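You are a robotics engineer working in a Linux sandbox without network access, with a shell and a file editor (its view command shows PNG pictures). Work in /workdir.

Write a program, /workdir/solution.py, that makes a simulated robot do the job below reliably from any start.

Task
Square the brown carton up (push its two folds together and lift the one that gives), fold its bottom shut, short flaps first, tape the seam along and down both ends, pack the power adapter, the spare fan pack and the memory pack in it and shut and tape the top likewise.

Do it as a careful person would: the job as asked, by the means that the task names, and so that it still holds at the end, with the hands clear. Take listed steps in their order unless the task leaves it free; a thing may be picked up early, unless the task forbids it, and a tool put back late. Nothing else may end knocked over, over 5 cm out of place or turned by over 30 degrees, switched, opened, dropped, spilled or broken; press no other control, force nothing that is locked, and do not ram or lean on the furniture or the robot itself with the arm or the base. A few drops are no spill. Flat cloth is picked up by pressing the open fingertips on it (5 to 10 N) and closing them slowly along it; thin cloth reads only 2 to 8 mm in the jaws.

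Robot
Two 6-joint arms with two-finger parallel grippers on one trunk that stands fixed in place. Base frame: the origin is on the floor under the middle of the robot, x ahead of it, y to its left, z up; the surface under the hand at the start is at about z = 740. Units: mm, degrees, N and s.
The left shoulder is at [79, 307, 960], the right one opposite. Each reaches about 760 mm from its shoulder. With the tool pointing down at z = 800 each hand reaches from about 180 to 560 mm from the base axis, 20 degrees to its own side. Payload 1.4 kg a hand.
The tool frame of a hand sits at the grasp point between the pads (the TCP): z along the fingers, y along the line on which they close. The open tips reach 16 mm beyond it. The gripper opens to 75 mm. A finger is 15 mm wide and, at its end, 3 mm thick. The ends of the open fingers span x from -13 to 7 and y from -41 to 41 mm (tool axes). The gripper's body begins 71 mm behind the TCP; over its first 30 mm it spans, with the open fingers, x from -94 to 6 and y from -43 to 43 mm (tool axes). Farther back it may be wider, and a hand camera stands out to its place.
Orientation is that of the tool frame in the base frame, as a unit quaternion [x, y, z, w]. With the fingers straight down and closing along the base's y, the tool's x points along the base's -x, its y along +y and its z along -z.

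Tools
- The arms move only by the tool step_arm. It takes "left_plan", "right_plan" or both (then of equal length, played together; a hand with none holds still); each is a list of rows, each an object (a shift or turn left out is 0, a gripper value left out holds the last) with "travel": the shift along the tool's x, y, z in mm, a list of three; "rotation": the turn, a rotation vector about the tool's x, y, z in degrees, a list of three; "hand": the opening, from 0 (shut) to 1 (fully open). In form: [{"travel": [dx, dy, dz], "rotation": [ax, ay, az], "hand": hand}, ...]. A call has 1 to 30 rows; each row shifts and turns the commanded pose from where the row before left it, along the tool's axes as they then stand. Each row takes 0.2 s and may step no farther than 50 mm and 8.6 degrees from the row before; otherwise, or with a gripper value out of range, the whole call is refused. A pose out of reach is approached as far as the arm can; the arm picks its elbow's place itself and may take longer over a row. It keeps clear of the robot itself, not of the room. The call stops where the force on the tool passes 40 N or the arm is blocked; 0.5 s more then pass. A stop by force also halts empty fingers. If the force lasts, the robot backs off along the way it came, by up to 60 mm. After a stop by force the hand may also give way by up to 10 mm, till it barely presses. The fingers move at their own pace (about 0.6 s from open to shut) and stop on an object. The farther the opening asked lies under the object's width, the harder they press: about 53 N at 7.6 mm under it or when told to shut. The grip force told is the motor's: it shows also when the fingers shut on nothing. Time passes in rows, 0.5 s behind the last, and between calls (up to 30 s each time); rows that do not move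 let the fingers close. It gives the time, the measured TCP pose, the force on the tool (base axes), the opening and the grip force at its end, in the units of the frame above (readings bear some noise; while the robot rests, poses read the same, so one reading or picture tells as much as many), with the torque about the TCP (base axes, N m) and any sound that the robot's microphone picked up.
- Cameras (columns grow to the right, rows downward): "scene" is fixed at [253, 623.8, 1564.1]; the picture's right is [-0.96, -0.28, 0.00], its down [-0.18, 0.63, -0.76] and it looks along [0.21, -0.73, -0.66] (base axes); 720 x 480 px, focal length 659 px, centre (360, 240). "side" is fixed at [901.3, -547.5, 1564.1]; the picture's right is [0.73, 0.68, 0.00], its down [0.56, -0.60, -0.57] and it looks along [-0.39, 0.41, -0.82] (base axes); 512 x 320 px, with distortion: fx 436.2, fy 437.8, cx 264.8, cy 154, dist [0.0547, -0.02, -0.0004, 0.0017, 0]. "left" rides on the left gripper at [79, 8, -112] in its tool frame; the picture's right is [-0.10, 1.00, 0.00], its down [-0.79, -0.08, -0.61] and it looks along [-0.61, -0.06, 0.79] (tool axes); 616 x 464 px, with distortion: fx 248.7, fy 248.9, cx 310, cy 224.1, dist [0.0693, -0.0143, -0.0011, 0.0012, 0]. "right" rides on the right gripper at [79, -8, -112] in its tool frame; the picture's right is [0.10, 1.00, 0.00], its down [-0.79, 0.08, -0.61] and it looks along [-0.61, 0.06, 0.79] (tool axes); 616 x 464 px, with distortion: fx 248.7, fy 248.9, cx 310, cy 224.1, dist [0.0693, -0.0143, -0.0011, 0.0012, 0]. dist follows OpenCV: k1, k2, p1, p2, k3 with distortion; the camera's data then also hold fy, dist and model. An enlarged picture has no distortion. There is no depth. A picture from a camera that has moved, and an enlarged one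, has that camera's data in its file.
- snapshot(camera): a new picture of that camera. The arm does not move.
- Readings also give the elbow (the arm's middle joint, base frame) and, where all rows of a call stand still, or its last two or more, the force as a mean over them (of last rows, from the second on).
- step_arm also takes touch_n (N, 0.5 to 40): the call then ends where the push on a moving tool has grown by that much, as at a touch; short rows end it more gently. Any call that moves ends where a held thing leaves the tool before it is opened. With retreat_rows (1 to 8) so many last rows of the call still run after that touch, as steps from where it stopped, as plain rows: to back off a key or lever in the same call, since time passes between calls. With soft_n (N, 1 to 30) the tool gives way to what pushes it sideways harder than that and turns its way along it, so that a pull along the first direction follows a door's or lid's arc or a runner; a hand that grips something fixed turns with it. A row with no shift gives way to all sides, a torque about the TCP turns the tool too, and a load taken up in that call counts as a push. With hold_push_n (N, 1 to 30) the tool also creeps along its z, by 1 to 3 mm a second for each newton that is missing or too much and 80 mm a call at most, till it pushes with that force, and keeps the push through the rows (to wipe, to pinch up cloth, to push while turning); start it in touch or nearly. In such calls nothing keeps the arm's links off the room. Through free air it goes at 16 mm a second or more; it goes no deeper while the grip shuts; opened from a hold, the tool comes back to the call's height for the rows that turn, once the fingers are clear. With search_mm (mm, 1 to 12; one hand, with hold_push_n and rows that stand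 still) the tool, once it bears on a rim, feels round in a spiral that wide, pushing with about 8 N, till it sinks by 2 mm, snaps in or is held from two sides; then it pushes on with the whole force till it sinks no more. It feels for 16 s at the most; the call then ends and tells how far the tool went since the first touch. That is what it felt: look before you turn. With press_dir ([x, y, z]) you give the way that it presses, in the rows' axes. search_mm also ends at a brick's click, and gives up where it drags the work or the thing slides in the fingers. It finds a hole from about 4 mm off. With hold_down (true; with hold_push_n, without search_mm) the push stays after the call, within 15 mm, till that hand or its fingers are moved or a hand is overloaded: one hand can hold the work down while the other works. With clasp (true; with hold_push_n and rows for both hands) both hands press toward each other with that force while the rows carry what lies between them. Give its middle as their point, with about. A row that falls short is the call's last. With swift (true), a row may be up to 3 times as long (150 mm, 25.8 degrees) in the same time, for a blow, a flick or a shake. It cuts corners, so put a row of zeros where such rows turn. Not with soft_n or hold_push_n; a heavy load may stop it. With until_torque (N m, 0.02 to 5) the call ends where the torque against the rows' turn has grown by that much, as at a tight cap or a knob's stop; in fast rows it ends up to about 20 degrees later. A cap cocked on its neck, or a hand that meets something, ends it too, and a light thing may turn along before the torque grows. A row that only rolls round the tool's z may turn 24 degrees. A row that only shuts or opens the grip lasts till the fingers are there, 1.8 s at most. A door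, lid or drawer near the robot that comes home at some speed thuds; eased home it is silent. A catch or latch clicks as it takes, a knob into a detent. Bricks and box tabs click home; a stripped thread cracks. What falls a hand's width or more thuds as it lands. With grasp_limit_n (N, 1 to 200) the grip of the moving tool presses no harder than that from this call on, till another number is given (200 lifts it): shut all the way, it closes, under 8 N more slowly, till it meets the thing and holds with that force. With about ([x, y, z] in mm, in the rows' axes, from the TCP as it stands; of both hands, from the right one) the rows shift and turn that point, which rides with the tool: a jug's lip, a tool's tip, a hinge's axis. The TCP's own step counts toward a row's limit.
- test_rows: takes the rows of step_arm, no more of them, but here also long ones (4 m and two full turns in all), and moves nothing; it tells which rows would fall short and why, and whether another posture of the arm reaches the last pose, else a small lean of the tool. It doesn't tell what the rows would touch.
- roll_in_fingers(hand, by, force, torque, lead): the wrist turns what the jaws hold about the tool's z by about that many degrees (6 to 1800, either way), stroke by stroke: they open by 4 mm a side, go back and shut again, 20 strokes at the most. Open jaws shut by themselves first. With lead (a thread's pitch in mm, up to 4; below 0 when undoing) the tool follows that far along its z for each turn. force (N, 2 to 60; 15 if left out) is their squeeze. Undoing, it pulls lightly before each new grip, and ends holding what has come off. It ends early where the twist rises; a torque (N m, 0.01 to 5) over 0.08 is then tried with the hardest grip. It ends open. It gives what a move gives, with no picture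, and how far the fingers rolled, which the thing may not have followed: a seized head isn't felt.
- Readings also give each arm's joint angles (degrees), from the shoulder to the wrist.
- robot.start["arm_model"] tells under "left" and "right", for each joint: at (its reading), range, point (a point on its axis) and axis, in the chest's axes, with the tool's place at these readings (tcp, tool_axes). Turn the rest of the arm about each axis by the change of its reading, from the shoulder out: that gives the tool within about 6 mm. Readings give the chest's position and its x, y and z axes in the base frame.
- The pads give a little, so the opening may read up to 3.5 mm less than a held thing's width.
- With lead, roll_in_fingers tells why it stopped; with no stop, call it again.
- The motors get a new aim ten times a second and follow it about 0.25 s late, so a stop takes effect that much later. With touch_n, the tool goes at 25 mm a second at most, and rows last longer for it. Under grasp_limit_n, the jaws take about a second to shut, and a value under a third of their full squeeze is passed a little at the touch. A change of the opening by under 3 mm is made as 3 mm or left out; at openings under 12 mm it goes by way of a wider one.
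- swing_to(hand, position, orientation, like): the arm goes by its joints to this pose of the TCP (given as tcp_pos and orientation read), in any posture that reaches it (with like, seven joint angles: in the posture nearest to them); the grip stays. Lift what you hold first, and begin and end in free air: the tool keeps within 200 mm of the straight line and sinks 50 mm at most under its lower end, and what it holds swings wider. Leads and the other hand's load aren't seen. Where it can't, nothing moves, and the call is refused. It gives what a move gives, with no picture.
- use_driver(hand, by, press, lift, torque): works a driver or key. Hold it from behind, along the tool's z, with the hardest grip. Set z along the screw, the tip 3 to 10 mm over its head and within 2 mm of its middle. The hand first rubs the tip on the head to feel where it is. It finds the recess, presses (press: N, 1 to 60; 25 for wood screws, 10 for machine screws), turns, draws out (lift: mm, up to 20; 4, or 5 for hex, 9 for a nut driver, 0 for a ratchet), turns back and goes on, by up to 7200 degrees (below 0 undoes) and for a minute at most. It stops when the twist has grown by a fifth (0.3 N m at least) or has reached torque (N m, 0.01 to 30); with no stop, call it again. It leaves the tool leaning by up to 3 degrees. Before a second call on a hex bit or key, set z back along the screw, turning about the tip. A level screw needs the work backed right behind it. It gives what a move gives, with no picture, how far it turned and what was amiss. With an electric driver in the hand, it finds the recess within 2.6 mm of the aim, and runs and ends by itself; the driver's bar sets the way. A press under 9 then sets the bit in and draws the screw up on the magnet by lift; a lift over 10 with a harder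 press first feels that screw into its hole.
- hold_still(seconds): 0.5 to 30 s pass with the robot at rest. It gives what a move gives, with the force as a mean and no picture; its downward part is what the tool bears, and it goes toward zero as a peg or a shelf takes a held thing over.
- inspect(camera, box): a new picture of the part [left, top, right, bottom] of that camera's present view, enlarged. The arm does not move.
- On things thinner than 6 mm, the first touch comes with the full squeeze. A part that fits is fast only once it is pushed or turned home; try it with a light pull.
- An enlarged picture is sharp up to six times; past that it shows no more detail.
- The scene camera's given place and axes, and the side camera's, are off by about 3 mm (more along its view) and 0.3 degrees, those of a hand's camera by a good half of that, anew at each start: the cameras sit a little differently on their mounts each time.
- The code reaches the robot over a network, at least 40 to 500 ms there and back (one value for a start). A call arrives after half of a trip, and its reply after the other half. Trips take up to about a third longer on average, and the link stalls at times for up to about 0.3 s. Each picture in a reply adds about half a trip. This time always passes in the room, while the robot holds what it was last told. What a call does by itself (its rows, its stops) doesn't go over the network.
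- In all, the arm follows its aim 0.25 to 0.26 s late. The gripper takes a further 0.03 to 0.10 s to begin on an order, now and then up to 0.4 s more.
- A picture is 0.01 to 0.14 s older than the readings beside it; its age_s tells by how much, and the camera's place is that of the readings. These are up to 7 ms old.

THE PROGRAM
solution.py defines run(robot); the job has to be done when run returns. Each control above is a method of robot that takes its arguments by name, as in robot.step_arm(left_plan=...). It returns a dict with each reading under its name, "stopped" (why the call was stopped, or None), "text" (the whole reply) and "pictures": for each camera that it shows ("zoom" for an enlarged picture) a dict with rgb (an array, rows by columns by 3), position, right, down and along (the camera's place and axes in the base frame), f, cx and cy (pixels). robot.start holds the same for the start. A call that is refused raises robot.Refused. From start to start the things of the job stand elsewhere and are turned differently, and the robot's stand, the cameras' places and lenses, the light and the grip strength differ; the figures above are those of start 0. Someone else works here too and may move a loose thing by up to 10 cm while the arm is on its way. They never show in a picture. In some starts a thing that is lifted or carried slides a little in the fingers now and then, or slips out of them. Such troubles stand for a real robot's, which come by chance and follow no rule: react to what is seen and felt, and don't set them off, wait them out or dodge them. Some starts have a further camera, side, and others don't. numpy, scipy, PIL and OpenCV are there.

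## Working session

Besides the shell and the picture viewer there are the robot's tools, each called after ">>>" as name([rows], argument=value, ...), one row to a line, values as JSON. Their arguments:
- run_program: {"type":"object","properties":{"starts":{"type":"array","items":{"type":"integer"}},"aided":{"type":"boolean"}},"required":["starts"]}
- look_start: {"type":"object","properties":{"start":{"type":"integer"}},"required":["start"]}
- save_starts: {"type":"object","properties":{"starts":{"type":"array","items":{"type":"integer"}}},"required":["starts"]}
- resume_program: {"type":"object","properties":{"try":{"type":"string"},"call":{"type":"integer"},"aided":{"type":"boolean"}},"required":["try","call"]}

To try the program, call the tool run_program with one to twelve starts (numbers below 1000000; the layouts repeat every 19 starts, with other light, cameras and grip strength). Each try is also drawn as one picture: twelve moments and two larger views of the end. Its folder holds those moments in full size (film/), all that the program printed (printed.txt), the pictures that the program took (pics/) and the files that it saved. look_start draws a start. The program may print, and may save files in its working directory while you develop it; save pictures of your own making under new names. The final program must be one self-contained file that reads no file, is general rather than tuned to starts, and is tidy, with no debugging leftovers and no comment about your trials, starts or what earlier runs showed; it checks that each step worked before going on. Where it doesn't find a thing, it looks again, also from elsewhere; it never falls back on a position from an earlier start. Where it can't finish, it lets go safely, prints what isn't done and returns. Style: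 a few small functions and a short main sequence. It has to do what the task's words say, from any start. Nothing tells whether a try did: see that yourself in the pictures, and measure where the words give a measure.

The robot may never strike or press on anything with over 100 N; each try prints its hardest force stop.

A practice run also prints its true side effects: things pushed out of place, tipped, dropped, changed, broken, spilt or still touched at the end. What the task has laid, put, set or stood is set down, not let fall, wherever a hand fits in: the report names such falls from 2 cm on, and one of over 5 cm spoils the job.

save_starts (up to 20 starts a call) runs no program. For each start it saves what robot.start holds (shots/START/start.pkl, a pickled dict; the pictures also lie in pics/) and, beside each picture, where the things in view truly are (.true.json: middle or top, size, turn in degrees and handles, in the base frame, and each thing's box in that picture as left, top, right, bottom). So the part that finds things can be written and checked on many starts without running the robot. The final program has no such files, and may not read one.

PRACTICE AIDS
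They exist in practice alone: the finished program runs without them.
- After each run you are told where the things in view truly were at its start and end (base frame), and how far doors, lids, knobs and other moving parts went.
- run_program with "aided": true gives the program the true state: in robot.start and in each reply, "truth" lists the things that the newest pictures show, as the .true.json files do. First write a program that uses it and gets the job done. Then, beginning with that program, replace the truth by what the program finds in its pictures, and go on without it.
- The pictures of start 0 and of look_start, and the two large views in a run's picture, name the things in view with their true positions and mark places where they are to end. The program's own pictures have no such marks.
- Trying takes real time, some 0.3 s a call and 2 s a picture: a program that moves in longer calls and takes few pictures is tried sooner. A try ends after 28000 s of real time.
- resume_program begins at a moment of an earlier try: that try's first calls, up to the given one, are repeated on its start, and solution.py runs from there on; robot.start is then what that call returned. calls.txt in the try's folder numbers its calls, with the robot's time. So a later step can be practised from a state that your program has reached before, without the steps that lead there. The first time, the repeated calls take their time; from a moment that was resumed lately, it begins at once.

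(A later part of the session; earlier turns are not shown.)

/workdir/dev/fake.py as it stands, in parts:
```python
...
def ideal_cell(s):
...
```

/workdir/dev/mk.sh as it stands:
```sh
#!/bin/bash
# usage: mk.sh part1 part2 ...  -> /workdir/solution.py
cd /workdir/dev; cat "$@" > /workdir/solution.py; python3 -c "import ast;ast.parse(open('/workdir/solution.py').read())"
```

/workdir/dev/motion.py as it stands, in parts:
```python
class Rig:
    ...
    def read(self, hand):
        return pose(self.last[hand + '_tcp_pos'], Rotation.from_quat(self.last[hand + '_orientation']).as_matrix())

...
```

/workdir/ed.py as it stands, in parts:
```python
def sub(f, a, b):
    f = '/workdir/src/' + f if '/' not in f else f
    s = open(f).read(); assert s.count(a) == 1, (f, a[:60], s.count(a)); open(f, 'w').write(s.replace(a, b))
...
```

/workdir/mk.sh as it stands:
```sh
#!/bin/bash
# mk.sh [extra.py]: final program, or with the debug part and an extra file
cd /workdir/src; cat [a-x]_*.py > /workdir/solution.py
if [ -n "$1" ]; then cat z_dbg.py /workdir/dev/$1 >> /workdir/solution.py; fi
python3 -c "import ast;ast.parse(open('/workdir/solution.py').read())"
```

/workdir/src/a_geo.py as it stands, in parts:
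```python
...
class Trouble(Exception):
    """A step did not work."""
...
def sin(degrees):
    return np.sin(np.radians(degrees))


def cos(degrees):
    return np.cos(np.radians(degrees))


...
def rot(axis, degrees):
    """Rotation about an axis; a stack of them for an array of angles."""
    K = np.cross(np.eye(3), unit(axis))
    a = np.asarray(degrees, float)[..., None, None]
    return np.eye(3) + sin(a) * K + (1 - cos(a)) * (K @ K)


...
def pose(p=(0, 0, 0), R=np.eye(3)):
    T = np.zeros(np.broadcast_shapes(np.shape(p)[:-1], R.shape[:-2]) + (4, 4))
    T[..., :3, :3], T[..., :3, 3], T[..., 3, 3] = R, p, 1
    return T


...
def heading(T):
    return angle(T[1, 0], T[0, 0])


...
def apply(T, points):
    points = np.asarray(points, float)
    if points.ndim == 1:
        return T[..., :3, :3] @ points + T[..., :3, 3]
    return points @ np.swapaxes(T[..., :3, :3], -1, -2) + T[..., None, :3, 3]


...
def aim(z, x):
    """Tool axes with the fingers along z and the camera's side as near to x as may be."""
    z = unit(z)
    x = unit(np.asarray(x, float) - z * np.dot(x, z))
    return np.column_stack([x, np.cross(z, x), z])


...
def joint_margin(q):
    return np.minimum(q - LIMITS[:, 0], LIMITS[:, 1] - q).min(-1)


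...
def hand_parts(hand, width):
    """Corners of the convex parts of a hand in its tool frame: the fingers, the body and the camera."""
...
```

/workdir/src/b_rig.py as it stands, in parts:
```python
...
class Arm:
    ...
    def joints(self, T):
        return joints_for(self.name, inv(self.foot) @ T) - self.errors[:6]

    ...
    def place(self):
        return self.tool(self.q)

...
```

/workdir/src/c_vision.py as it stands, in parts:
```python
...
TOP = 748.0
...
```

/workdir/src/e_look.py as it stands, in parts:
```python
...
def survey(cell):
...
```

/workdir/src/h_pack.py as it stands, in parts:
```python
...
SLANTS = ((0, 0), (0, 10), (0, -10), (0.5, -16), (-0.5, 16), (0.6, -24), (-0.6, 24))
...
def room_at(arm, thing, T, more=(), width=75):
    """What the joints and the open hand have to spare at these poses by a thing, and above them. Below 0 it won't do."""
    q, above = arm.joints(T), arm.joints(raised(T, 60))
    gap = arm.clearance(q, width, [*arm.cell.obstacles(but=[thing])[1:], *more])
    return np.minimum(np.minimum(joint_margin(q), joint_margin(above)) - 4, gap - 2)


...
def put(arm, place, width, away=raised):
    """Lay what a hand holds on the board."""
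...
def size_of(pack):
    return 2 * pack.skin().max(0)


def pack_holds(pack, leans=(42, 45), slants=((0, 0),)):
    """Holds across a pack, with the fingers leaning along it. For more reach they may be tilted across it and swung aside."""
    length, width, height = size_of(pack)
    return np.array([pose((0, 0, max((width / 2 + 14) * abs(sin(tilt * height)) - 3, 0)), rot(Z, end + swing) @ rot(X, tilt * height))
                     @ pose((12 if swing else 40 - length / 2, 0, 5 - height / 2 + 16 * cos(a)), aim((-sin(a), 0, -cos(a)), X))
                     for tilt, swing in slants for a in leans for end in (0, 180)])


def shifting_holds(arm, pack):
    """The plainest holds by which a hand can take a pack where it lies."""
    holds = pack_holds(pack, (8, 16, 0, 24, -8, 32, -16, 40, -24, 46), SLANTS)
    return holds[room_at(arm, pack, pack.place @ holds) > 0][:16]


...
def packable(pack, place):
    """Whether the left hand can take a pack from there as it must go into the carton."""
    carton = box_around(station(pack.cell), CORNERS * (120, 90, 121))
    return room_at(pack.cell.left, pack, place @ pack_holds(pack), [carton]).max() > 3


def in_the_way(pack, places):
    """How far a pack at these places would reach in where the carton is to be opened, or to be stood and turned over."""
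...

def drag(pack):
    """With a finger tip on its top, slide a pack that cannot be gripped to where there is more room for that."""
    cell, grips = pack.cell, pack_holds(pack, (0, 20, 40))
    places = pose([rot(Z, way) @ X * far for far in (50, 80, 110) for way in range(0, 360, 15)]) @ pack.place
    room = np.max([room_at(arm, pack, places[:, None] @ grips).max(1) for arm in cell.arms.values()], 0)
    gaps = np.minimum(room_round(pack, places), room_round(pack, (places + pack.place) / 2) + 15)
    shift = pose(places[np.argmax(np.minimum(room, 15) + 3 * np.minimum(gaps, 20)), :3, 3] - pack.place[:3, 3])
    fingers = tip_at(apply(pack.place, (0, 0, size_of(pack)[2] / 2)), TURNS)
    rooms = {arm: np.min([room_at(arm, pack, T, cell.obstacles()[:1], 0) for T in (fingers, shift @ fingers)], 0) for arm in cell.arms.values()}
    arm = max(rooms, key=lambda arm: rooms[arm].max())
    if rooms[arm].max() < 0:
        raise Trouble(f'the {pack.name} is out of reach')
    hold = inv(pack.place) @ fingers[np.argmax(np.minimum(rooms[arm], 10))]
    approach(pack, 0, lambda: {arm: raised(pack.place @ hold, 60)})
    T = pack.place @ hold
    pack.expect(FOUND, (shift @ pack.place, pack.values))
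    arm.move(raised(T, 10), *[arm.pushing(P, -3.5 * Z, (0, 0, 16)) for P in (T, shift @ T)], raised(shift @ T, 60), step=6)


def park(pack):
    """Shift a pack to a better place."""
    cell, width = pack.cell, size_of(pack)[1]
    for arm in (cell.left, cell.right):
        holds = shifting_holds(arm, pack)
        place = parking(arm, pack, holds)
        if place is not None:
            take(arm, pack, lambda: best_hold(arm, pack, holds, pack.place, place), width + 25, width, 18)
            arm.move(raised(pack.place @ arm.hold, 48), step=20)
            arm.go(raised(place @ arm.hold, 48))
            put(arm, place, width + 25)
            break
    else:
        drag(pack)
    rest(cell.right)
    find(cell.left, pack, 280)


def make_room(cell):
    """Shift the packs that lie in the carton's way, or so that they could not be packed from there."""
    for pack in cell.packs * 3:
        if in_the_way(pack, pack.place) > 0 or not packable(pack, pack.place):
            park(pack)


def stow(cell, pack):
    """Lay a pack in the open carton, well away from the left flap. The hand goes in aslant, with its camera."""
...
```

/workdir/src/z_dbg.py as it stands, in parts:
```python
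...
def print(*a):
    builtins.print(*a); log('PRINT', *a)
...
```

```bash
cd /workdir && cat src/z_dbg.py dev/x2.py; cat rep.sh log.sh pics.sh; ls runs | tail -20
```

```text
# ================================================================ DEBUG (not in the final program)
import sys, builtins, glob, pickle, traceback, time
from PIL import Image
np.set_printoptions(precision=1, suppress=True, linewidth=220)
_log = open('log.txt', 'w')
def log(*a):
    builtins.print(*a, file=_log, flush=True)
def print(*a):
    builtins.print(*a); log('PRINT', *a)
NAMES = {'fan pack': 'spare fan pack', 'power adapter': 'power adapter', 'memory pack': 'memory pack', 'tape gun': 'red tape gun', 'board': 'grey work board'}
class Counted:
    def __init__(self, robot, n=0):
        self._r, self.n, self.start, self.Refused = robot, n, robot.start, robot.Refused
    def __getattr__(self, k):
        f = getattr(self._r, k)
        def call(**a):
            self.n += 1
            r = f(**a)
            x = [l for l in r['text'].split('\n') if l and not l.startswith(('time', 'left_', 'right_', 'chest', 'left j', 'right j', 'taken', 'stops so', 'truth', 'picture', 'scene', 'left:', 'right:'))]
            if x and k == 'step_arm': log('      [%d]' % self.n, ' / '.join(x)[:200])
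            return r
        return call
def ints(v): return ','.join('?' if x != x else str(int(round(x))) for x in v)
def truth(cell):
    return {t['name'].replace('brown carton ', ''): t for t in cell.last.get('truth') or []}
def carton_truth(cell):
    T = truth(cell)
    if 'brown carton' not in T: return None
    Zs = [unit(T[k]['axis']) for k in ('left wall', 'right wall', 'back wall') if k in T]
    Xs = [s * unit(T[k]['axis']) for k, s in (('back bottom flap', -1), ('front bottom flap', 1), ('back top flap', 1), ('front top flap', -1)) if k in T]
    ws = [T[k]['now'] for k in ('left wall', 'right wall') if k in T] + [180 - T[k]['now'] for k in ('back wall',) if k in T]
    if not Zs or not Xs: return None
    R = aim(Zs[0], Xs[0]); w = np.mean(ws)
    C = pose(np.array(T['brown carton']['centre']) - 76.7 * R[:, 1] * sin(w) - 75 * R[:, 0] * cos(w), R)
    fl = [T.get(f'{a} {b} flap', {}).get('now', np.nan) for b in ('bottom', 'top') for a in ('left', 'right', 'front', 'back')]
    if R[2, 2] < -0.5:
        return C @ pose(R=rot(X, 180)), np.array([w - 90] + [fl[k] for k in (4, 5, 7, 6, 0, 1, 3, 2)])
    return C, np.array([90 - w] + fl)
def against_truth(thing):
    cell = thing.cell
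    if thing.place is None: return 'unknown'
    if thing is cell.carton:
        t = carton_truth(cell)
        if t is None: return f'at {thing.place[:3, 3]} {thing.values.round()}'
        return f'err {ints(nudge_between(t[0], thing.place)[[0, 1, 2, 5]])} T {ints(t[1][:5])} E {ints(thing.values[:5])}'
    t = truth(cell).get(NAMES[thing.name])
    if t is None: return f'at {thing.place[:3, 3]} y{heading(thing.place):.0f}'
    extra = f" tilt {np.degrees(np.arccos(thing.place[2, 2])):.0f}/{t.get('tilt', 0)} h {ints(apply(thing.place, (-93.5, -18, 0.5)) - t['handles'][0])} g{len(thing.guesses)}" if thing is cell.gun and thing.fallen else ''
    return f"err {ints(thing.place[:3, 3] - t['centre'])} {(heading(thing.place) - t['yaw'] + 45) % 90 - 45:.1f}" + extra
_pics = [0]
def overlay(v, things, text=''):
    im = (v.rgb * (0.6 + 0.4 * v.inside[..., None])).astype(np.uint8).copy()
    for t in things:
        if t.place is None: continue
        parts = [apply(inv(v.place) @ t.place, p) for p in t.parts()]
        e, s, n = outline(v, parts, t.outlined, 5)
        for p in outline_pixels(v, parts, e, s): cv2.circle(im, (int(round(p[0])), int(round(p[1]))), 1, (255, 0, 255), -1)
    cv2.putText(im, text, (5, im.shape[0] - 8), 0, 0.7, (255, 255, 0), 2)
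    return im
def state_of(cell):
    items = {i.name: i for i in [cell.left, cell.right, cell.scene, cell.board, cell.carton, cell.gun] + cell.packs}
    plain = lambda o: {k: v for k, v in o.__dict__.items() if k not in ('cell', 'colours', 'held', 'shape', 'yaws', 'robot', 'arms', 'left', 'right', 'scene', 'board', 'carton', 'gun', 'packs', 'belief')}
    d = dict(items={k: plain(v) for k, v in items.items()}, cell=plain(cell), cov=cell.belief.covariance, spans={k.name: v for k, v in cell.belief.spans.items()},
             held={a.name: a.held and a.held.name for a in cell.arms.values()}, n=cell.robot.n)
    d['cell']['last'] = {k: v for k, v in cell.last.items() if k != 'pictures'}
    return d
def restore(cell, d):
    items = {i.name: i for i in [cell.left, cell.right, cell.scene, cell.board, cell.carton, cell.gun] + cell.packs}
    for k, v in d['items'].items(): items[k].__dict__.update(v)
    cell.__dict__.update(d['cell']); cell.belief.covariance = d['cov']; cell.belief.spans = {items[k]: v for k, v in d['spans'].items()}
    for k, v in d['held'].items(): cell.arms[k].held = v and items[v]
    cell.robot.n = d['n']; cell.packs = [p for p in cell.packs if p.name in d['items']]
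def checkpoint(cell, name):
    pickle.dump(state_of(cell), open(f'cp_{name}.pkl', 'wb')); log('CHECKPOINT', name, cell.robot.n, 't', cell.last['time'])
def begin(robot):
    cell = Cell(Counted(robot)); cell.stage = None
    if robot.start['time'] > 0:
        for f in sorted(glob.glob('/workdir/runs/*/cp_*.pkl'), reverse=True):
            d = pickle.load(open(f, 'rb')); l = d['cell']['last']
            if abs(l['time'] - robot.start['time']) < 3 and all(np.allclose(l[k], robot.start[k], atol=1.5) for k in ('left_tcp_pos', 'right_tcp_pos')):
                restore(cell, d); cell.stage = f.split('cp_')[1][:-4]; log('RESUMED', f); break
        else: raise SystemExit('no checkpoint')
    return cell
def steps(cell, *pairs):
    names = [n for n, _ in pairs]
    try:
        for n, f in pairs[names.index(cell.stage) + 1 if cell.stage else 0:]:
            VERBOSE[0] = n != 'surveyed'; f(cell); checkpoint(cell, n)
    except Exception: log(''.join(l for l in traceback.format_exc().splitlines(True) if l.strip(' ~^\n')))
_see, _update, _prepared = Cell.see, Belief.update, Cell.prepared
def prepared(self, eye, picture):
    v = _prepared(self, eye, picture); v.picture = picture
    return v
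def update(self, view, thing, fit):
    view.fit = fit; _update(self, view, thing, fit)
def see(self, view, thing, *a, **k):
    view.fit = None; before = pickle.dumps(dict(state=state_of(self), picture=view.picture, thing=thing.name, eye=view.eye.name, args=a, options=k))
    ok = _see(self, view, thing, *a, **k); _pics[0] += 1
    log(f'see{_pics[0]} {view.eye.name} {thing.name}', f'{view.fit.share:.2f}/{view.fit.count} d{ok:.1f} {against_truth(thing)}' if ok < 1e9 else 'NO')
    Image.fromarray(overlay(view, [thing], f'{_pics[0]} {thing.name} {ok:.1f}')).save(f's{_pics[0]:03d}.jpg', quality=88)
    if ok > 1e9 or KEEP: open(f's{_pics[0]:03d}.pkl', 'wb').write(before)
    return ok
KEEP = True
Cell.see, Belief.update, Cell.prepared = see, update, prepared
def shot(cell, camera='scene', point=None, half=250):
    r = cell.robot.snapshot(camera=camera); p = r['pictures'][camera]
    if point is not None:
        v = View(cell.scene, p); u, w = v.project(np.array(point, float)); H, W = p['rgb'].shape[:2]
        a = min(half * p['f'] / np.linalg.norm(np.array(point) - p['position']), W / 2); b = a * H / W
        u, w = np.clip(u, a, W - a), np.clip(w, b, H - b)
        p = cell.robot.inspect(camera=camera, box=[int(u - a), int(w - b), int(u + a), int(w + b)])['pictures']['zoom']
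    _pics[0] += 1; Image.fromarray(p['rgb']).save(f's{_pics[0]:03d}.jpg', quality=88); log(f'   shot{_pics[0]}')
VERBOSE = [False]
_play = Cell.play
def play(self, paths, widths, **options):
    try:
        return _play(self, paths, widths, **options)
    finally:
        watch(self, sys._getframe(1).f_code.co_name)
        if VERBOSE[0] and sys._getframe(1).f_code.co_name != 'go':
            t = carton_truth(self); C = t[0] if t else self.carton.place
            o = ''
            for a in paths:
                p = apply(inv(C) @ a.place @ inv(a.hold), ROLLER) if a.held is self.gun else apply(inv(C), a.tip)
                o += f' {a.name[0]} {ints(p)} F{ints(C[:3, :3].T @ a.force)}' + (f' w{a.width:.0f}' if a.width > 1 else '')
            log(f'[{self.robot.n}]' + o, '|', '' if t is None else f'{ints(C[:3, 3])} y{heading(C):.0f} t{np.degrees(np.arccos(min(1, np.abs(C[2, :3]).max()))):.0f} ' + ints(t[1][:5]))
Cell.play = play
_was = {}
def watch(cell, how):
    for name, t in truth(cell).items():
        if name in NAMES.values() or name == 'brown carton':
            p, held = np.array(t['centre']), any(a.held and NAMES.get(a.held.name, 'brown carton') == name for a in cell.arms.values())
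            if name in _was and not held and not _was[name][1] and np.linalg.norm(p - _was[name][0]) > 20 and (name != 'brown carton' or how == 'go' == _was[name][2] ):
                log('MOVED', name, ints(_was[name][0]), '->', ints(p), 'in', how, 'call', _was[name][3], cell.robot.n)
            _was[name] = p, held, how, cell.robot.n
    for a in cell.arms.values():
        if a.held: _was.pop(NAMES.get(a.held.name, 'brown carton'), None)
_check_hold = check_hold
def check_hold(arm):
    h = arm.hold; _check_hold(arm); d = h @ inv(arm.hold); log('HOLD', arm.held.name, ints(d[:3, 3]), ints(rotvec(d[:3, :3])))
_Trouble_init = Trouble.__init__
def _ti(self, *a):
    _Trouble_init(self, *a); log('TROUBLE', a[0][:110], '<', ' '.join(f.name for f in traceback.extract_stack()[::-1][1:9] if f.name not in ('play', 'move', 'attempt', 'run', '<lambda>'))[:90])
Trouble.__init__ = _ti

def doing(cell, step, *a):
    if not attempt(cell, step, *a): raise RuntimeError('gave up')
    log('STATE', against_truth(cell.carton))
LABELS = 'surveyed room standing shut taped turned pack1 pack2 packed shut2 taped2'.split()
def run(robot):
    steps(begin(robot), *[(n, lambda c, s=s: doing(c, *s[1:])) for n, s in zip(LABELS, STEPS)], ('home', lambda c: doing(c, return_gun)), ('end', withdraw))
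#!/bin/bash
# rep.sh [run]: short report of all tries of a run
cd /workdir; r=${1:-$(ls runs | tail -1 | cut -d_ -f1)}
for d in runs/${r}_start*; do echo "== ${d#runs/} $(grep CHECKPOINT $d/log.txt | tail -1) | $(grep STATE $d/log.txt | tail -1)"
grep -E "TROUBLE|MOVED|Error|CHECKPOINT" $d/log.txt | awk '/CHECKPOINT/{c=$2;next}{print "   after " c ": " $0}' | cut -c1-190 | uniq -c | head -${N:-5}; done
#!/bin/bash
# log.sh [start]: log of the newest try (of that start)
cd /workdir; cat $(ls -d runs/*start${1:-*} | tail -1)/log.txt
#!/bin/bash
# pics.sh start cols scale n1 n2 ...: montage of pictures of the newest try of that start
cd /workdir; d=$(ls -d runs/*start$1 | tail -1); c=$2; s=$3; shift 3; f=""
for n in "$@"; do f="$f $d/s$(printf %03d $n).jpg"; done
python3 tools_view.py v/a.png $c $s $f
078_start13
079_start13
080_start10
081_start40
081_start44
081_start47
081_start48
081_start49
081_start54
082_start44
083_start54
084_start44
085_start44
086_start13
086_start40
086_start41
086_start45
086_start47
086_start8
087_start47
```

```bash
cd /workdir && cat runs/087_start47/log.txt | cut -c1-200 | head -70; ls runs/086_start47/ | head -30
```

```text
RESUMED /workdir/runs/086_start47/cp_surveyed.pkl
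see1 left power adapter 0.99/95 d1.5 err 1,0,-1 -0.2
see2 scene power adapter 0.98/41 d3.6 err 1,3,-1 -0.7
see3 left power adapter 0.85/92 d1.5 err 2,4,-1 -0.6
[40] l 277,-79,-58 F-1,1,-1 | 526,-258,753 y90 t0 88,0,0,0,0
see4 left power adapter 1.00/89 d2.5 err 5,2,-1 0.0
DRAG 691,-16,762 586,17,762 694,-14,762 81.0050059275219
see5 scene power adapter 0.98/43 d3.5 err 3,4,-1 -0.7
see6 left power adapter 0.95/111 d1.2 err 3,2,-1 -0.6
[47] l 276,-76,-59 F-1,2,-2 | 526,-258,753 y90 t0 88,0,0,0,0
see7 left power adapter 0.99/87 d2.4 err 5,2,-1 -0.0
DRAG 694,-14,762 585,15,762 694,-14,762 80.98872529369324
CHECKPOINT dragged 49 t 115.4
see8 scene fan pack NO
see9 left fan pack 1.00/104 d0.8 err 1,0,0 -0.2
[53] l 242,-42,90 F-2,0,-2 w74 | 526,-258,753 y90 t0 88,0,0,0,0
[54] l 240,-3,91 F0,0,-1 w74 | 526,-258,753 y90 t0 88,0,0,0,0
[55] l 242,1,93 F1,-1,0 w55 | 526,-258,753 y90 t0 88,0,0,0,0
[56] l 242,-11,93 F2,1,3 w55 | 526,-258,753 y90 t0 88,0,0,0,0
[57] l 243,-42,93 F2,1,3 w55 | 526,-258,753 y90 t0 88,0,0,0,0
[59] l 384,-21,11 F1,0,0 w55 | 526,-258,753 y90 t0 88,0,0,0,0
[60] l 384,-4,11 F1,1,1 w55 | 526,-258,753 y90 t0 88,0,0,0,0
[61] l 385,0,13 F0,0,0 w55 | 526,-258,753 y90 t0 88,0,0,0,0
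[62] l 385,1,13 F0,1,2 w75 | 526,-258,753 y90 t0 88,0,0,0,0
[63] l 384,-54,14 F0,0,2 w75 | 526,-258,753 y90 t0 88,0,0,0,0
see10 left fan pack 1.00/88 d1.0 err 0,1,0 0.5
see11 scene power adapter 0.98/44 d3.5 err 3,4,-1 -0.7
see12 left power adapter 0.91/104 d1.3 err 4,5,-2 -0.3
[72] l 277,-76,-59 F-1,2,-2 | 526,-258,753 y90 t0 88,0,0,0,0
see13 left power adapter 1.00/89 d2.4 err 5,1,-2 0.0
see14 scene memory pack 1.00/30 d4.1 err 3,2,0 0.1
see15 left memory pack 0.99/114 d0.9 err 1,1,1 0.0
[79] l 384,-41,-153 F-1,0,-1 w69 | 526,-258,753 y90 t0 88,0,0,0,0
[80] l 383,-2,-152 F2,0,4 w69 | 526,-258,753 y90 t0 88,0,0,0,0
[81] l 383,-1,-153 F1,-1,0 w44 | 526,-258,753 y90 t0 88,0,0,0,0
[82] l 383,-12,-153 F0,0,1 w44 | 526,-258,753 y90 t0 88,0,0,0,0
[83] l 385,-46,-155 F-2,2,-4 w44 | 526,-258,753 y90 t0 88,0,0,0,0
[85] l 409,-25,-136 F0,0,0 w44 | 526,-258,753 y90 t0 88,0,0,0,0
[86] l 409,-6,-136 F1,-1,3 w44 | 526,-258,753 y90 t0 88,0,0,0,0
[87] l 410,-1,-133 F0,-2,3 w44 | 526,-258,753 y90 t0 88,0,0,0,0
[88] l 410,0,-132 F0,-1,-1 w69 | 526,-258,753 y90 t0 88,0,0,0,0
[89] l 411,-51,-129 F1,1,2 w69 | 526,-258,753 y90 t0 88,0,0,0,0
see16 left memory pack 0.95/80 d1.7 err 3,1,0 0.4
see17 scene power adapter 1.00/39 d3.5 err 3,4,-2 -0.7
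see18 left power adapter 0.76/68 d1.4 err 3,3,-2 -0.3
[97] l 277,-74,-57 F-1,1,-1 | 526,-258,753 y90 t0 88,0,0,0,0
see19 left power adapter 1.00/89 d2.4 err 5,1,-2 0.0
see20 scene power adapter 0.98/41 d3.5 err 3,4,-2 -0.7
see21 left power adapter 0.84/96 d1.4 err 3,3,-2 -0.4
[105] l 277,-74,-58 F1,1,0 | 526,-258,753 y90 t0 88,0,0,0,0
see22 left power adapter 0.99/90 d2.4 err 5,1,-2 -0.1
CHECKPOINT room 108 t 245.0
calls.txt
cp_surveyed.pkl
film
film.png
log.txt
pics
printed.txt
s001.jpg
s001.pkl
s002.jpg
s002.pkl
s003.jpg
s003.pkl
s004.jpg
s004.pkl
s005.jpg
s005.pkl
s006.jpg
s006.pkl
s007.jpg
s007.pkl
s008.jpg
s008.pkl
s009.jpg
s009.pkl
s010.jpg
s010.pkl
s011.jpg
s011.pkl
s012.jpg
```

>>> look_start(start=47)

```text
time: 0.0
left_tcp_pos: [320.0, 99.2, 960.5]
left_orientation: [0.0, 1.0, 0.002, 0.001]
left_wrist_force: [-0.5, -0.7, 0.1]
left_torque: [-0.01, -0.03, 0.0]
left_gripper_width: 75.0
left_grip_force: 0.0
left_joint angles: [33.5, 20.4, 0.0, 84.9, 74.7, 90.2, 33.6]
left_elbow: [153.2, 238.0, 1207.1]
right_tcp_pos: [359.5, -233.4, 960.5]
right_orientation: [-0.001, 1.0, 0.002, -0.001]
right_wrist_force: [-0.7, -0.3, 0.1]
right_torque: [-0.04, 0.0, 0.03]
right_gripper_width: 75.0
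right_grip_force: 0.1
right_joint angles: [10.9, 17.2, 0.0, 89.2, 73.7, 89.7, 10.8]
right_elbow: [156.2, -281.1, 1211.9]
chest position: [0.1, 0.1, 960.0]
chest axes: [[1.0, 0.0, 0.0], [0.0, 1.0, 0.0], [0.0, 0.0, 1.0]]
pictures: runs/088_start47/pics/000_scene.png, runs/088_start47/pics/000_right.png, runs/088_start47/pics/000_left.png, runs/088_start47/pics/000_side.png
```

View /workdir/runs/088_start47/pics/000_scene.png

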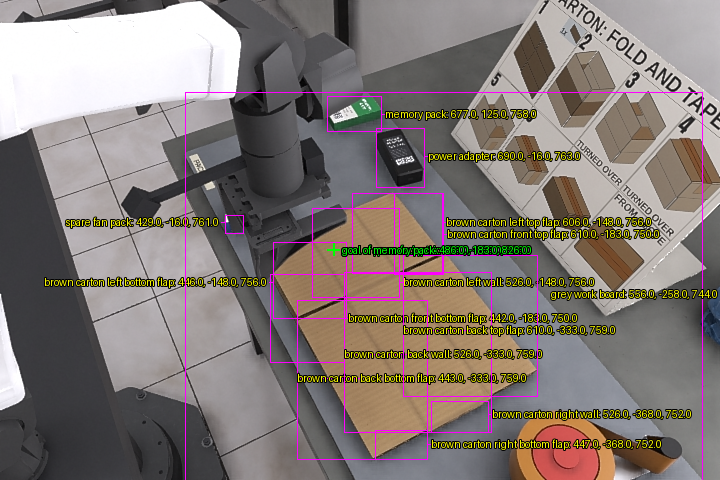

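```bash
cd /workdir && cat dev/t14.py | head -60; cat dev/replay.py | head -30
```

```text
"""t14.py [layouts]: whole job on the ideal robot; least joint margin, clearance and most easing per function"""
import sys; args=sys.argv[1:]; sys.argv=['x']
exec(open('/workdir/dev/t9.py').read().split('_parking=parking')[0])
tape_shows=lambda a:True; check_hold=lambda a:0
Arm.lift_off=lambda s,*p:(setattr(s,'pressing',False),s.move(*p))
_rows,_eased=Arm.aims,Arm.eased; low={}
FN=('lay_tape','hold_long_flaps','tip_over','recentre','stand_up','fold_short','crease_left_flap','fold_long','fold_long_flaps','push_folds')
def where():
    st=[f.name for f in traceback.extract_stack()]; n=[x for x in st if x in FN]
    return n[-1][:9]+'2'*('stand_up' in n and 'turn_over' in st) if n else None,'go' in st
def note(k,i,v): a=low.setdefault(k,[99,99,99]); a[i]=min(a[i],int(v))
def rows(self,path):
    n,go=where()
    if n and not go and not (self.held is self.cell.carton):
        note(n+self.name[0].upper(),0,joint_margin(path).min())
        note(n+self.name[0].upper(),1,self.clearance(path,boxes=self.cell.obstacles(but=[self.cell.carton,self.cell.gun])[n=='push_fold':]).min())
    return _rows(self,path)
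def eased(self,T,*a,**k):
    E=_eased(self,T,*a,**k); n,_=where()
    if n: note(n+self.name[0].upper(),2,-np.linalg.norm(nudge_between(T,E)[3:]))
    return E
Arm.aims,Arm.eased=rows,eased
import os
exec(os.environ.get('VAR',''))
LIM=int(os.environ.get('LIM',6))
def report(): r=' '.join(f'{k}{v}'.replace(' ','') for k,v in low.items() if v[0]<6 or v[1]<LIM or v[2]<-18); low.clear(); return r
_park=park
def park(p):
    r=_park(p); p.cell.parks+=p.name[0]+('' if p.cell.carton.lies else "'") if r else '-'; return r
def one(s):
    c=ideal_cell(s); c.parks=''
    try:
        for name,f,*a in STEPS: f(c,*a)
        return_gun(c); return f'{s} OK {c.robot.rows} {c.parks} '+report()
    except Trouble as e: return f'{s} {e} {[(f.name,f.lineno) for f in traceback.extract_tb(e.__traceback__)[1:5]]} '+report()
if __name__=='__main__':
    import multiprocessing as mp
    with mp.Pool(2) as p:
        for r in p.imap(one,list(map(int,args)) if args else range(19)): print(r)
"""replay.py RUN n1 n2 ...: redo logged looks offline"""
import sys,os
exec(open('/workdir/dev/lib.py').read())
os.chdir('/tmp'); _ov=overlay
src=open('/workdir/src/z_dbg.py').read(); exec(src[:src.index('_see, _update')]); print=builtins.print
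def replay(f,verbose=True):
    d=load(f); st=d['state']; c=Cell(Counted(type('R',(),dict(start=st['cell']['last'],Refused=None)))); restore(c,st)
    t={i.name:i for i in [c.board,c.carton,c.gun]+c.packs}[d['thing']]; eye=c.scene if d['eye']=='scene' else c.arms[d['eye']]
    v=c.prepared(eye,d['picture']); fits=[]; F=Belief.fit
    def fit(self,view,thing,place,values):
        r=F(self,view,thing,place,values); fits.append((r,(place,values))); return r
    Belief.fit=fit; r=c.see(v,t,*d['args'],**d['options']); Belief.fit=F
    if verbose: print(f[-8:-4],t.name,[(round(a.share,2),a.count) for a,_ in fits],round(r,1),against_truth(t))
    if r>1e9 and fits:
        a,p=max(fits,key=lambda p:p[0].share*p[0].count); t.place,t.values=p; t.correct(a.change)
    return c,v,t,r
if __name__=='__main__':
    ims=[]
    for n in sys.argv[2:]:
        c,v,t,r=replay(glob.glob(f'/workdir/runs/{sys.argv[1]}*/s{int(n):03d}.pkl')[0])
        ims+=[overlay(v,[t],n),np.uint8(255*t.colours(v)[0]*(0.5+0.5*v.free))[...,None].repeat(3,2)]
    sheet(ims,4 if len(ims)>2 else 2,0.75 if len(ims)>2 else 1.2)
```

```bash
cd /workdir && cat dev/t9.py; cat dev/lib.py | head -20
```

```text
exec(open('/workdir/dev/fake.py').read())
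log=lambda *a:0; ints=lambda v:''; tape_shows=lambda a:0; lies_inside=lambda p:True
import traceback,sys
Arm.pushing=lambda s,T,f,p=None:T
_take=take
def take(arm,thing,ch,width,thickness,force,*m):
    arm.cell.robot.thick=thickness
    try: _take(arm,thing,ch,width,thickness,force,*m)
    finally: pass
_sa=Ideal.step_arm
def sa(s,**k):
    r=_sa(s,**k)
    for h in SIDE:
        if 'grasp_limit_n' in k and k.get(h+'_plan') and s.w[h]==0: s.w[h]=getattr(s,'thick',3); s.thick=3
    return s.reply()
Ideal.step_arm=sa
_parking=parking
_park=park
def park(p):
    T=_parking(p.cell.left,p); a='L'
    if T is None: T=_parking(p.cell.right,p); a='R'
    print(a,' ',p.name[:3],'way' if in_the_way(p,p.place)>0 else 'reach',*p.place[:2,3].round().astype(int),round(heading(p.place)),'->',*(['NONE'] if T is None else [*T[:2,3].round().astype(int),round(heading(T))]),end=';'); return _park(p)
for s in (map(int,sys.argv[1:]) if sys.argv[1:] else range(19)):
    c=ideal_cell(s); t0=time.time()
    try:
        survey(c); make_room(c); rest(c.left)
        print(' |',end='')
        c.carton.place=station(c); c.carton.place[2,3]=UPRIGHT; c.carton.values=np.r_[0,np.zeros(4),np.full(4,90.)]
        pack_all(c); print(' OK',s)
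    except Trouble as e: print(s,e,[(f.name,f.lineno) for f in traceback.extract_tb(e.__traceback__)[1:5]])
import glob
for _f in sorted(glob.glob('/workdir/src/[a-x]_*.py')): exec(compile(open(_f).read(),_f,'exec'))
import pickle,json,time
from PIL import Image
np.set_printoptions(precision=1, suppress=True, linewidth=220)
def load(f):
    f=glob.glob(f)[0] if '*' in f else f
    return pickle.load(open(f,'rb'))
def save(im,f='/workdir/v/a.png'): Image.fromarray(np.asarray(im).astype(np.uint8)).save(f)
def sheet(ims,cols=3,scale=1,f='/workdir/v/a.png'):
    ims=[cv2.resize(i,(int(616*scale),int(464*scale)),interpolation=cv2.INTER_AREA) for i in ims]
    ims+=[0*ims[0]]*(-len(ims)%cols); save(np.vstack([np.hstack(ims[k:k+cols]) for k in range(0,len(ims),cols)]),f)
def things(s):
    d={}
    for k in (s%19,s%19+19):
        for f in glob.glob(f'/workdir/shots/{k}/pics/*.true.json'):
            for t in json.load(open(f))['things']: d.setdefault(t['name'],t)
    return d
class Fake:
    def __init__(s,start): s.start=start
```

```bash
cd /workdir && cat dev/fake.py; cat > dev/t26.py <<'EOF'
exec(open('/workdir/dev/fake.py').read())
c=ideal_cell(9); survey(c); p=c.packs[1]; print(p.name,p.place[:3,3],heading(p.place))
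L,W,H=size_of(p)
for arm in c.arms.values():
    rows=[]
    for tilt in (0,0.5,-0.5,0.6,-0.6,0.8,-0.8,1,-1):
      for swing in (0,10,-10,16,-16,24,-24,32,-32):
        for off in (-14,0,12,24,34):
          for a in (0,8,16,24,32,40,46,54):
            for end in (0,180):
                h=pose((0, 0, max((W / 2 + 14) * abs(sin(tilt * H)) - 3, 0)), rot(Z, end + swing) @ rot(X, tilt * H))@ pose((off, 0, 5 - H / 2 + 16 * cos(a)), aim((-sin(a), 0, -cos(a)), X))
                rows.append(((tilt,swing,off,a,end),h))
    T=p.place@np.array([h for _,h in rows]); r=room_at(arm,p,T); jm=joint_margin(arm.joints(T))
    print(arm.name)
    for k in np.argsort(-r)[:14]: print(rows[k][0],round(r[k],1),round(jm[k],1),arm.joints(T[k]).round())
    cur=pack_holds(p,(8, 16, 0, 24, -8, 32, -16, 40, -24, 46), SLANTS); print('now',np.sort(room_at(arm,p,p.place@cur))[-3:])
EOF
python3 dev/t26.py
```

```text
"""Ideal robot and ideal looks for reach and clearance checks."""
exec(open('/workdir/dev/lib.py').read())
class Ideal:
    Refused=RuntimeError
    def __init__(s,start):
        s.start=start; s.T={h:pose(start[h+'_tcp_pos'],Rotation.from_quat(start[h+'_orientation']).as_matrix()) for h in SIDE}; s.w={h:75 for h in SIDE}; s.rows=s.calls=s.pics=0; s.cell=None
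    def reply(s):
        r=dict(stopped=None,text='heard: rip, rip, rip, snap',pictures=s.start['pictures'],time=0)
        for h in SIDE:
            T=s.T[h]
            if s.cell and s.cell.arms[h].held is not None:
                a=s.cell.arms[h]; q=joints_for(h,T); T=link_frames(h,q+a.sag(q))[-1]
            r.update({h+'_tcp_pos':T[:3,3].tolist(),h+'_orientation':Rotation.from_matrix(T[:3,:3]).as_quat(),h+'_gripper_width':s.w[h],h+'_wrist_force':[0,0,0],h+'_torque':[0,0,0]})
        return r
    def step_arm(s,left_plan=None,right_plan=None,**k):
        s.calls+=1; s.rows+=len(left_plan or right_plan)
        for h,p in (('left',left_plan),('right',right_plan)):
            for r in p or []:
                assert np.linalg.norm(r['travel'])<=50 and np.linalg.norm(r['rotation'])<=8.6,r
                s.T[h]=s.T[h]@pose(r['travel'],from_rotvec(r['rotation']))
                if 'hand' in r: s.w[h]=r['hand']*75
        return s.reply()
    def snapshot(s,camera): s.pics+=1; return s.reply()
    def hold_still(s,seconds): return s.reply()
def ideal_cell(s):
    st=load(f'/workdir/shots/{s}/start.pkl'); r=Ideal(st); c=Cell(r); r.cell=c; T=things(s)
    b=np.array(T['grey work board']['centre'],float); t=T.get('brown carton',{'centre':b+(-30,75,0),'yaw':-90})
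    true={c.board:flat_pose(b[0],b[1],TOP,0),c.gun:flat_pose(b[0]-4,b[1]-308,777,6),
          c.carton:flat_pose(*t['centre'][:2],TOP,t['yaw']+90)@pose((0,0,3.5),LYING)@pose((-75,-2.6,0))}
    for p in c.packs:
        t=T[{'fan pack':'spare fan pack'}.get(p.name,p.name)]; true[p]=lying_at(p,*t['centre'][:2],t['yaw']+90)
    def see(view,thing,near=None,reach=0):
        thing.guesses=[]
        if thing in true: thing.place=true.pop(thing)
        c.belief.reset(thing,np.full(6+len(thing.values),0.5)); return 1.0
    c.see=see; c.prepared=lambda e,p:None
    return c
power adapter [690. -16. 763.] 81.0
left
(-1, 32, 34, 40, 0) 14.6 22.0 [ 26.  74.  46.  12.  82. -49.]
(-1, 32, 34, 46, 0) 12.8 30.3 [ 24.  71.  54.   2.  76. -49.]
(-0.8, 32, 34, 46, 0) 12.8 21.7 [ 23.  74.  46.  11.  73. -46.]
(-1, 24, 34, 40, 0) 10.5 18.5 [ 24.  75.  42.  15.  75. -55.]
(-1, 32, 24, 46, 0) 8.4 25.4 [ 25.  73.  49.   5.  77. -48.]
(-0.8, 32, 24, 46, 0) 7.8 15.4 [ 24.  77.  39.  14.  73. -45.]
(-1, 32, 24, 40, 0) 7.2 15.5 [ 26.  77.  39.  15.  82. -48.]
(-1, 32, 12, 46, 0) 3.8 18.3 [ 26.  77.  42.   8.  77. -48.]
(-1, 24, 24, 40, 0) 3.1 12.3 [ 25.  78.  36.  18.  75. -55.]
(-1, 16, 34, 46, 0) 3.0 16.0 [ 21.  77.  40.  15.  61. -62.]
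(-1, 24, 34, 46, 0) 2.3 25.4 [ 22.  73.  49.   7.  69. -55.]
(-1, 16, 24, 46, 0) 2.3 11.3 [ 22.  80.  35.  17.  62. -62.]
(-1, 24, 12, 46, 0) 2.3 14.2 [ 24.  79.  38.  12.  70. -54.]
(-1, 24, 24, 46, 0) 2.3 20.9 [ 23.  75.  45.   9.  69. -55.]
now [-49.  -41.6 -31.2]
right
(1, -16, 34, 40, 180) 23.3 31.5 [ 23.  69.  56.   7.  82. -49.]
(1, -24, 34, 40, 180) 23.3 31.8 [ 25.  69.  56.   6.  89. -42.]
(1, -32, 34, 40, 180) 22.9 29.7 [ 27.  70.  54.   8.  96. -36.]
(1, -10, 34, 40, 180) 21.0 29.6 [ 22.  70.  54.   9.  76. -54.]
(1, -16, 24, 40, 180) 19.6 26.6 [ 24.  71.  51.  10.  82. -48.]
(1, -24, 24, 40, 180) 19.3 26.3 [ 26.  72.  50.   9.  89. -42.]
(1, -10, 24, 40, 180) 18.0 25.2 [ 23.  72.  49.  11.  77. -53.]
(0.8, -24, 34, 40, 180) 16.9 24.7 [ 24.  72.  49.  14.  85. -39.]
(0.8, -32, 34, 40, 180) 16.4 24.2 [ 26.  72.  48.  14.  92. -33.]
(1, -32, 24, 40, 180) 15.9 23.2 [ 28.  73.  47.  11.  97. -35.]
(1, 0, 24, 46, 180) 14.3 23.4 [ 19.  74.  47.  11.  62. -62.]
(0.8, -16, 34, 40, 180) 14.2 22.4 [ 22.  73.  46.  16.  78. -46.]
(1, 0, 0, 54, 180) 13.9 18.9 [ 19.  78.  43.   7.  55. -60.]
(1, 0, 12, 46, 180) 12.2 19.0 [ 20.  76.  43.  13.  62. -61.]
now [-22.8 -18.9   4.5]
```

```bash
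cd /workdir && cat > dev/t26.py <<'EOF'
exec(open('/workdir/dev/fake.py').read())
c=ideal_cell(9); survey(c); p=c.packs[1]; print(p.name,p.place[:3,3],heading(p.place))
L,W,H=size_of(p)
for arm in [c.right]:
    rows=[]
    for tilt in (0,0.3,0.5,0.6):
      for swing in (0,-10,-16,-24,-32):
        for off in (12,26,32):
          for a in (32,40,46,54):
            for end in (0,180):
                h=pose((0, 0, max((W / 2 + 14) * abs(sin(tilt * H)) - 3, 0)), rot(Z, end + swing) @ rot(X, tilt * H))@ pose((off, 0, 5 - H / 2 + 16 * cos(a)), aim((-sin(a), 0, -cos(a)), X))
                rows.append(((tilt,swing,off,a,end),h))
    T=p.place@np.array([h for _,h in rows]); r=room_at(arm,p,T); jm=joint_margin(arm.joints(T))
    for k in np.argsort(-r)[:30]: 
        tips=apply(T[k],[(0,35,16),(0,-35,16),(-4,38,16),(-4,-38,16)])[:,2]-TOP
        print(rows[k][0],round(r[k],1),round(jm[k],1),tips.round(), (np.vstack([apply(T[k],x) for x in hand_parts('right',71)])[:,2].min()-TOP).round())
EOF
python3 dev/t26.py
```

```text
power adapter [690. -16. 763.] 81.0
(0.6, -32, 32, 40, 180) 5.5 15.4 [ 3. 25.  5. 28.] -0.0
(0.6, -32, 32, 46, 180) 4.6 29.4 [ 3. 25.  5. 28.] -1.0
(0.6, -24, 32, 46, 180) 4.6 26.7 [ 3. 25.  5. 28.] -1.0
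(0.6, -32, 12, 46, 180) 4.6 15.3 [ 3. 25.  5. 28.] -1.0
(0.6, -24, 26, 46, 180) 4.6 23.2 [ 3. 25.  5. 28.] -1.0
(0.6, -32, 26, 46, 180) 4.6 25.8 [ 3. 25.  5. 28.] -1.0
(0.6, -16, 32, 46, 180) 4.6 20.7 [ 3. 25.  5. 28.] -1.0
(0.6, -16, 26, 46, 180) 4.6 17.1 [ 3. 25.  5. 28.] -1.0
(0.6, -24, 12, 46, 180) 4.5 12.9 [ 3. 25.  5. 28.] -1.0
(0.6, -10, 32, 46, 180) 3.6 12.8 [ 3. 25.  5. 28.] -1.0
(0.5, -16, 32, 46, 180) 3.1 14.5 [ 3. 21.  5. 25.] -1.0
(0.5, -32, 32, 46, 180) 3.1 26.6 [ 3. 21.  5. 25.] -1.0
(0.5, -24, 26, 46, 180) 3.1 18.6 [ 3. 21.  5. 25.] -1.0
(0.5, -32, 26, 46, 180) 3.1 22.7 [ 3. 21.  5. 25.] -1.0
(0.5, -24, 32, 46, 180) 3.1 22.6 [ 3. 21.  5. 25.] -1.0
(0.6, -24, 32, 40, 180) 2.7 13.3 [ 3. 25.  5. 28.] -0.0
(0.5, -32, 12, 46, 180) 1.8 10.9 [ 3. 21.  5. 25.] -1.0
(0.5, -16, 12, 54, 180) 0.4 16.9 [ 3. 21.  5. 25.] -2.0
(0.5, -10, 26, 54, 180) 0.4 15.2 [ 3. 21.  5. 25.] -2.0
(0.5, -10, 32, 54, 180) 0.4 18.3 [ 3. 21.  5. 25.] -2.0
(0.5, -16, 26, 54, 180) 0.3 24.6 [ 3. 21.  5. 25.] -2.0
(0.3, -24, 32, 46, 180) 0.2 11.9 [ 2. 13.  5. 17.] -1.0
(0.3, -32, 32, 46, 180) 0.2 19.9 [ 2. 13.  5. 17.] -1.0
(0.3, -32, 26, 46, 180) 0.2 15.1 [ 2. 13.  5. 17.] -1.0
(0.5, -16, 26, 46, 180) -0.3 9.9 [ 3. 21.  5. 25.] -1.0
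(0.3, -16, 26, 54, 180) -1.1 13.8 [ 2. 13.  5. 17.] -6.0
(0.6, -10, 12, 54, 180) -1.3 14.1 [ 3. 25.  5. 29.] -1.0
(0.6, -10, 32, 54, 180) -1.3 23.9 [ 3. 25.  5. 29.] -1.0
(0.6, -10, 26, 54, 180) -1.3 21.3 [ 3. 25.  5. 29.] -1.0
(0.6, -16, 26, 54, 180) -1.3 28.8 [ 3. 25.  5. 29.] -1.0
```

```bash
cd /workdir && cat ed.py && python3 - <<'EOF'
exec(open('ed.py').read())
f='src/h_pack.py'
sub(f,"(12 if swing else 40 - length / 2, 0,","(length / 2 - 28 if swing else 40 - length / 2, 0,")
s=open(f).read()
a=s.index('def drag(pack):'); b=s.index('def park(pack):')
s=s[:a]+s[b:]
s=s.replace('''            put(arm, place, width + 25)
            break
    else:
        drag(pack)
''','''            put(arm, place, width + 25)
            break
''').replace('"""Shift a pack to a better place."""','"""Shift a pack to a better place, if a hand can, and look where it lies then."""')
s=s.replace('''    return holds[room_at(arm, pack, pack.place @ holds) > 0][:16]
''','''    room = room_at(arm, pack, pack.place @ holds)
    return holds[room > np.clip(room.max() - 2, -3, 0)][:16]
''')
s=s.replace('''        if in_the_way(pack, pack.place) > 0 or not packable(pack, pack.place):
            park(pack)
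''','''        if in_the_way(pack, pack.place) > 0 or not packable(pack, pack.place):
            park(pack)
    if max(in_the_way(pack, pack.place) for pack in cell.packs) > 15:
        raise Trouble("a pack lies in the carton's way")
''')
open(f,'w').write(s)
EOF
grep -n "tip_at\|FOUND" src/*.py | grep -v "^src/z" | wc -l; OMP_NUM_THREADS=1 timeout 560 python3 dev/t14.py
```

```text
def sub(f, a, b):
    f = '/workdir/src/' + f if '/' not in f else f
    s = open(f).read(); assert s.count(a) == 1, (f, a[:60], s.count(a)); open(f, 'w').write(s.replace(a, b))
def func(f, name, text, indent=''):
    """Replace a whole def."""
    import re
    f = '/workdir/src/' + f
    L = open(f).read().split('\n')
    i = [k for k, l in enumerate(L) if l.startswith(f'{indent}def {name}(')]; assert len(i) == 1, (name, i); i = i[0]
    j = i + 1
    while j < len(L) and (L[j] == '' or L[j].startswith(indent + ' ')): j += 1
    while L[j - 1] == '': j -= 1
    L[i:j] = text.strip('\n').split('\n') if text.strip() else []
    open(f, 'w').write(re.sub(r'\n{4,}', '\n\n\n', '\n'.join(L)))
9
0 OK 3228 --- lay_tapeR[26,4,99]
1 OK 3053 - lay_tapeR[24,4,99]
2 OK 3103 -- push_foldL[32,0,0] stand_upL[12,3,99] lay_tapeR[23,0,99]
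3 OK 3195 --- push_foldL[45,0,0] lay_tapeR[26,4,99]
4 OK 3144 -- push_foldL[46,0,0] lay_tapeR[24,4,99]
5 OK 3182 --- push_foldL[46,0,0] lay_tapeR[25,4,99]
6 OK 3309 --- lay_tapeR[24,4,99]
7 OK 3021 - stand_upL[13,4,99] lay_tapeR[24,4,99]
8 OK 3289 ---- lay_tapeR[24,4,99]
9 OK 3287 --- fold_shorR[11,64,-23] crease_leR[11,49,-24] fold_longR[13,51,-19] lay_tapeR[31,2,99] tip_overR[11,69,-20]
10 OK 3247 --- lay_tapeR[24,4,99]
11 OK 3182 -- lay_tapeR[24,4,99]
12 OK 3071 - lay_tapeR[24,4,99]
13 OK 3107 -- lay_tapeR[25,4,99]
14 OK 3176 --- crease_leR[11,49,-20] lay_tapeR[27,4,99]
15 OK 3058 - push_foldL[47,0,0] lay_tapeR[24,4,99]
16 OK 3305 ---- fold_shorR[11,65,-22] crease_leR[11,49,-22] fold_longR[12,51,-19] lay_tapeR[31,3,99] tip_overR[11,76,-20]
17 OK 3115 - lay_tapeR[24,4,99]
18 OK 3064 - lay_tapeR[24,4,99]
```

```bash
cd /workdir && sed -i 's/for pack in cell.packs) > 15:/for pack in cell.packs) > 25:/' src/h_pack.py && ./mk.sh x2.py
```

```text
(no output)
```

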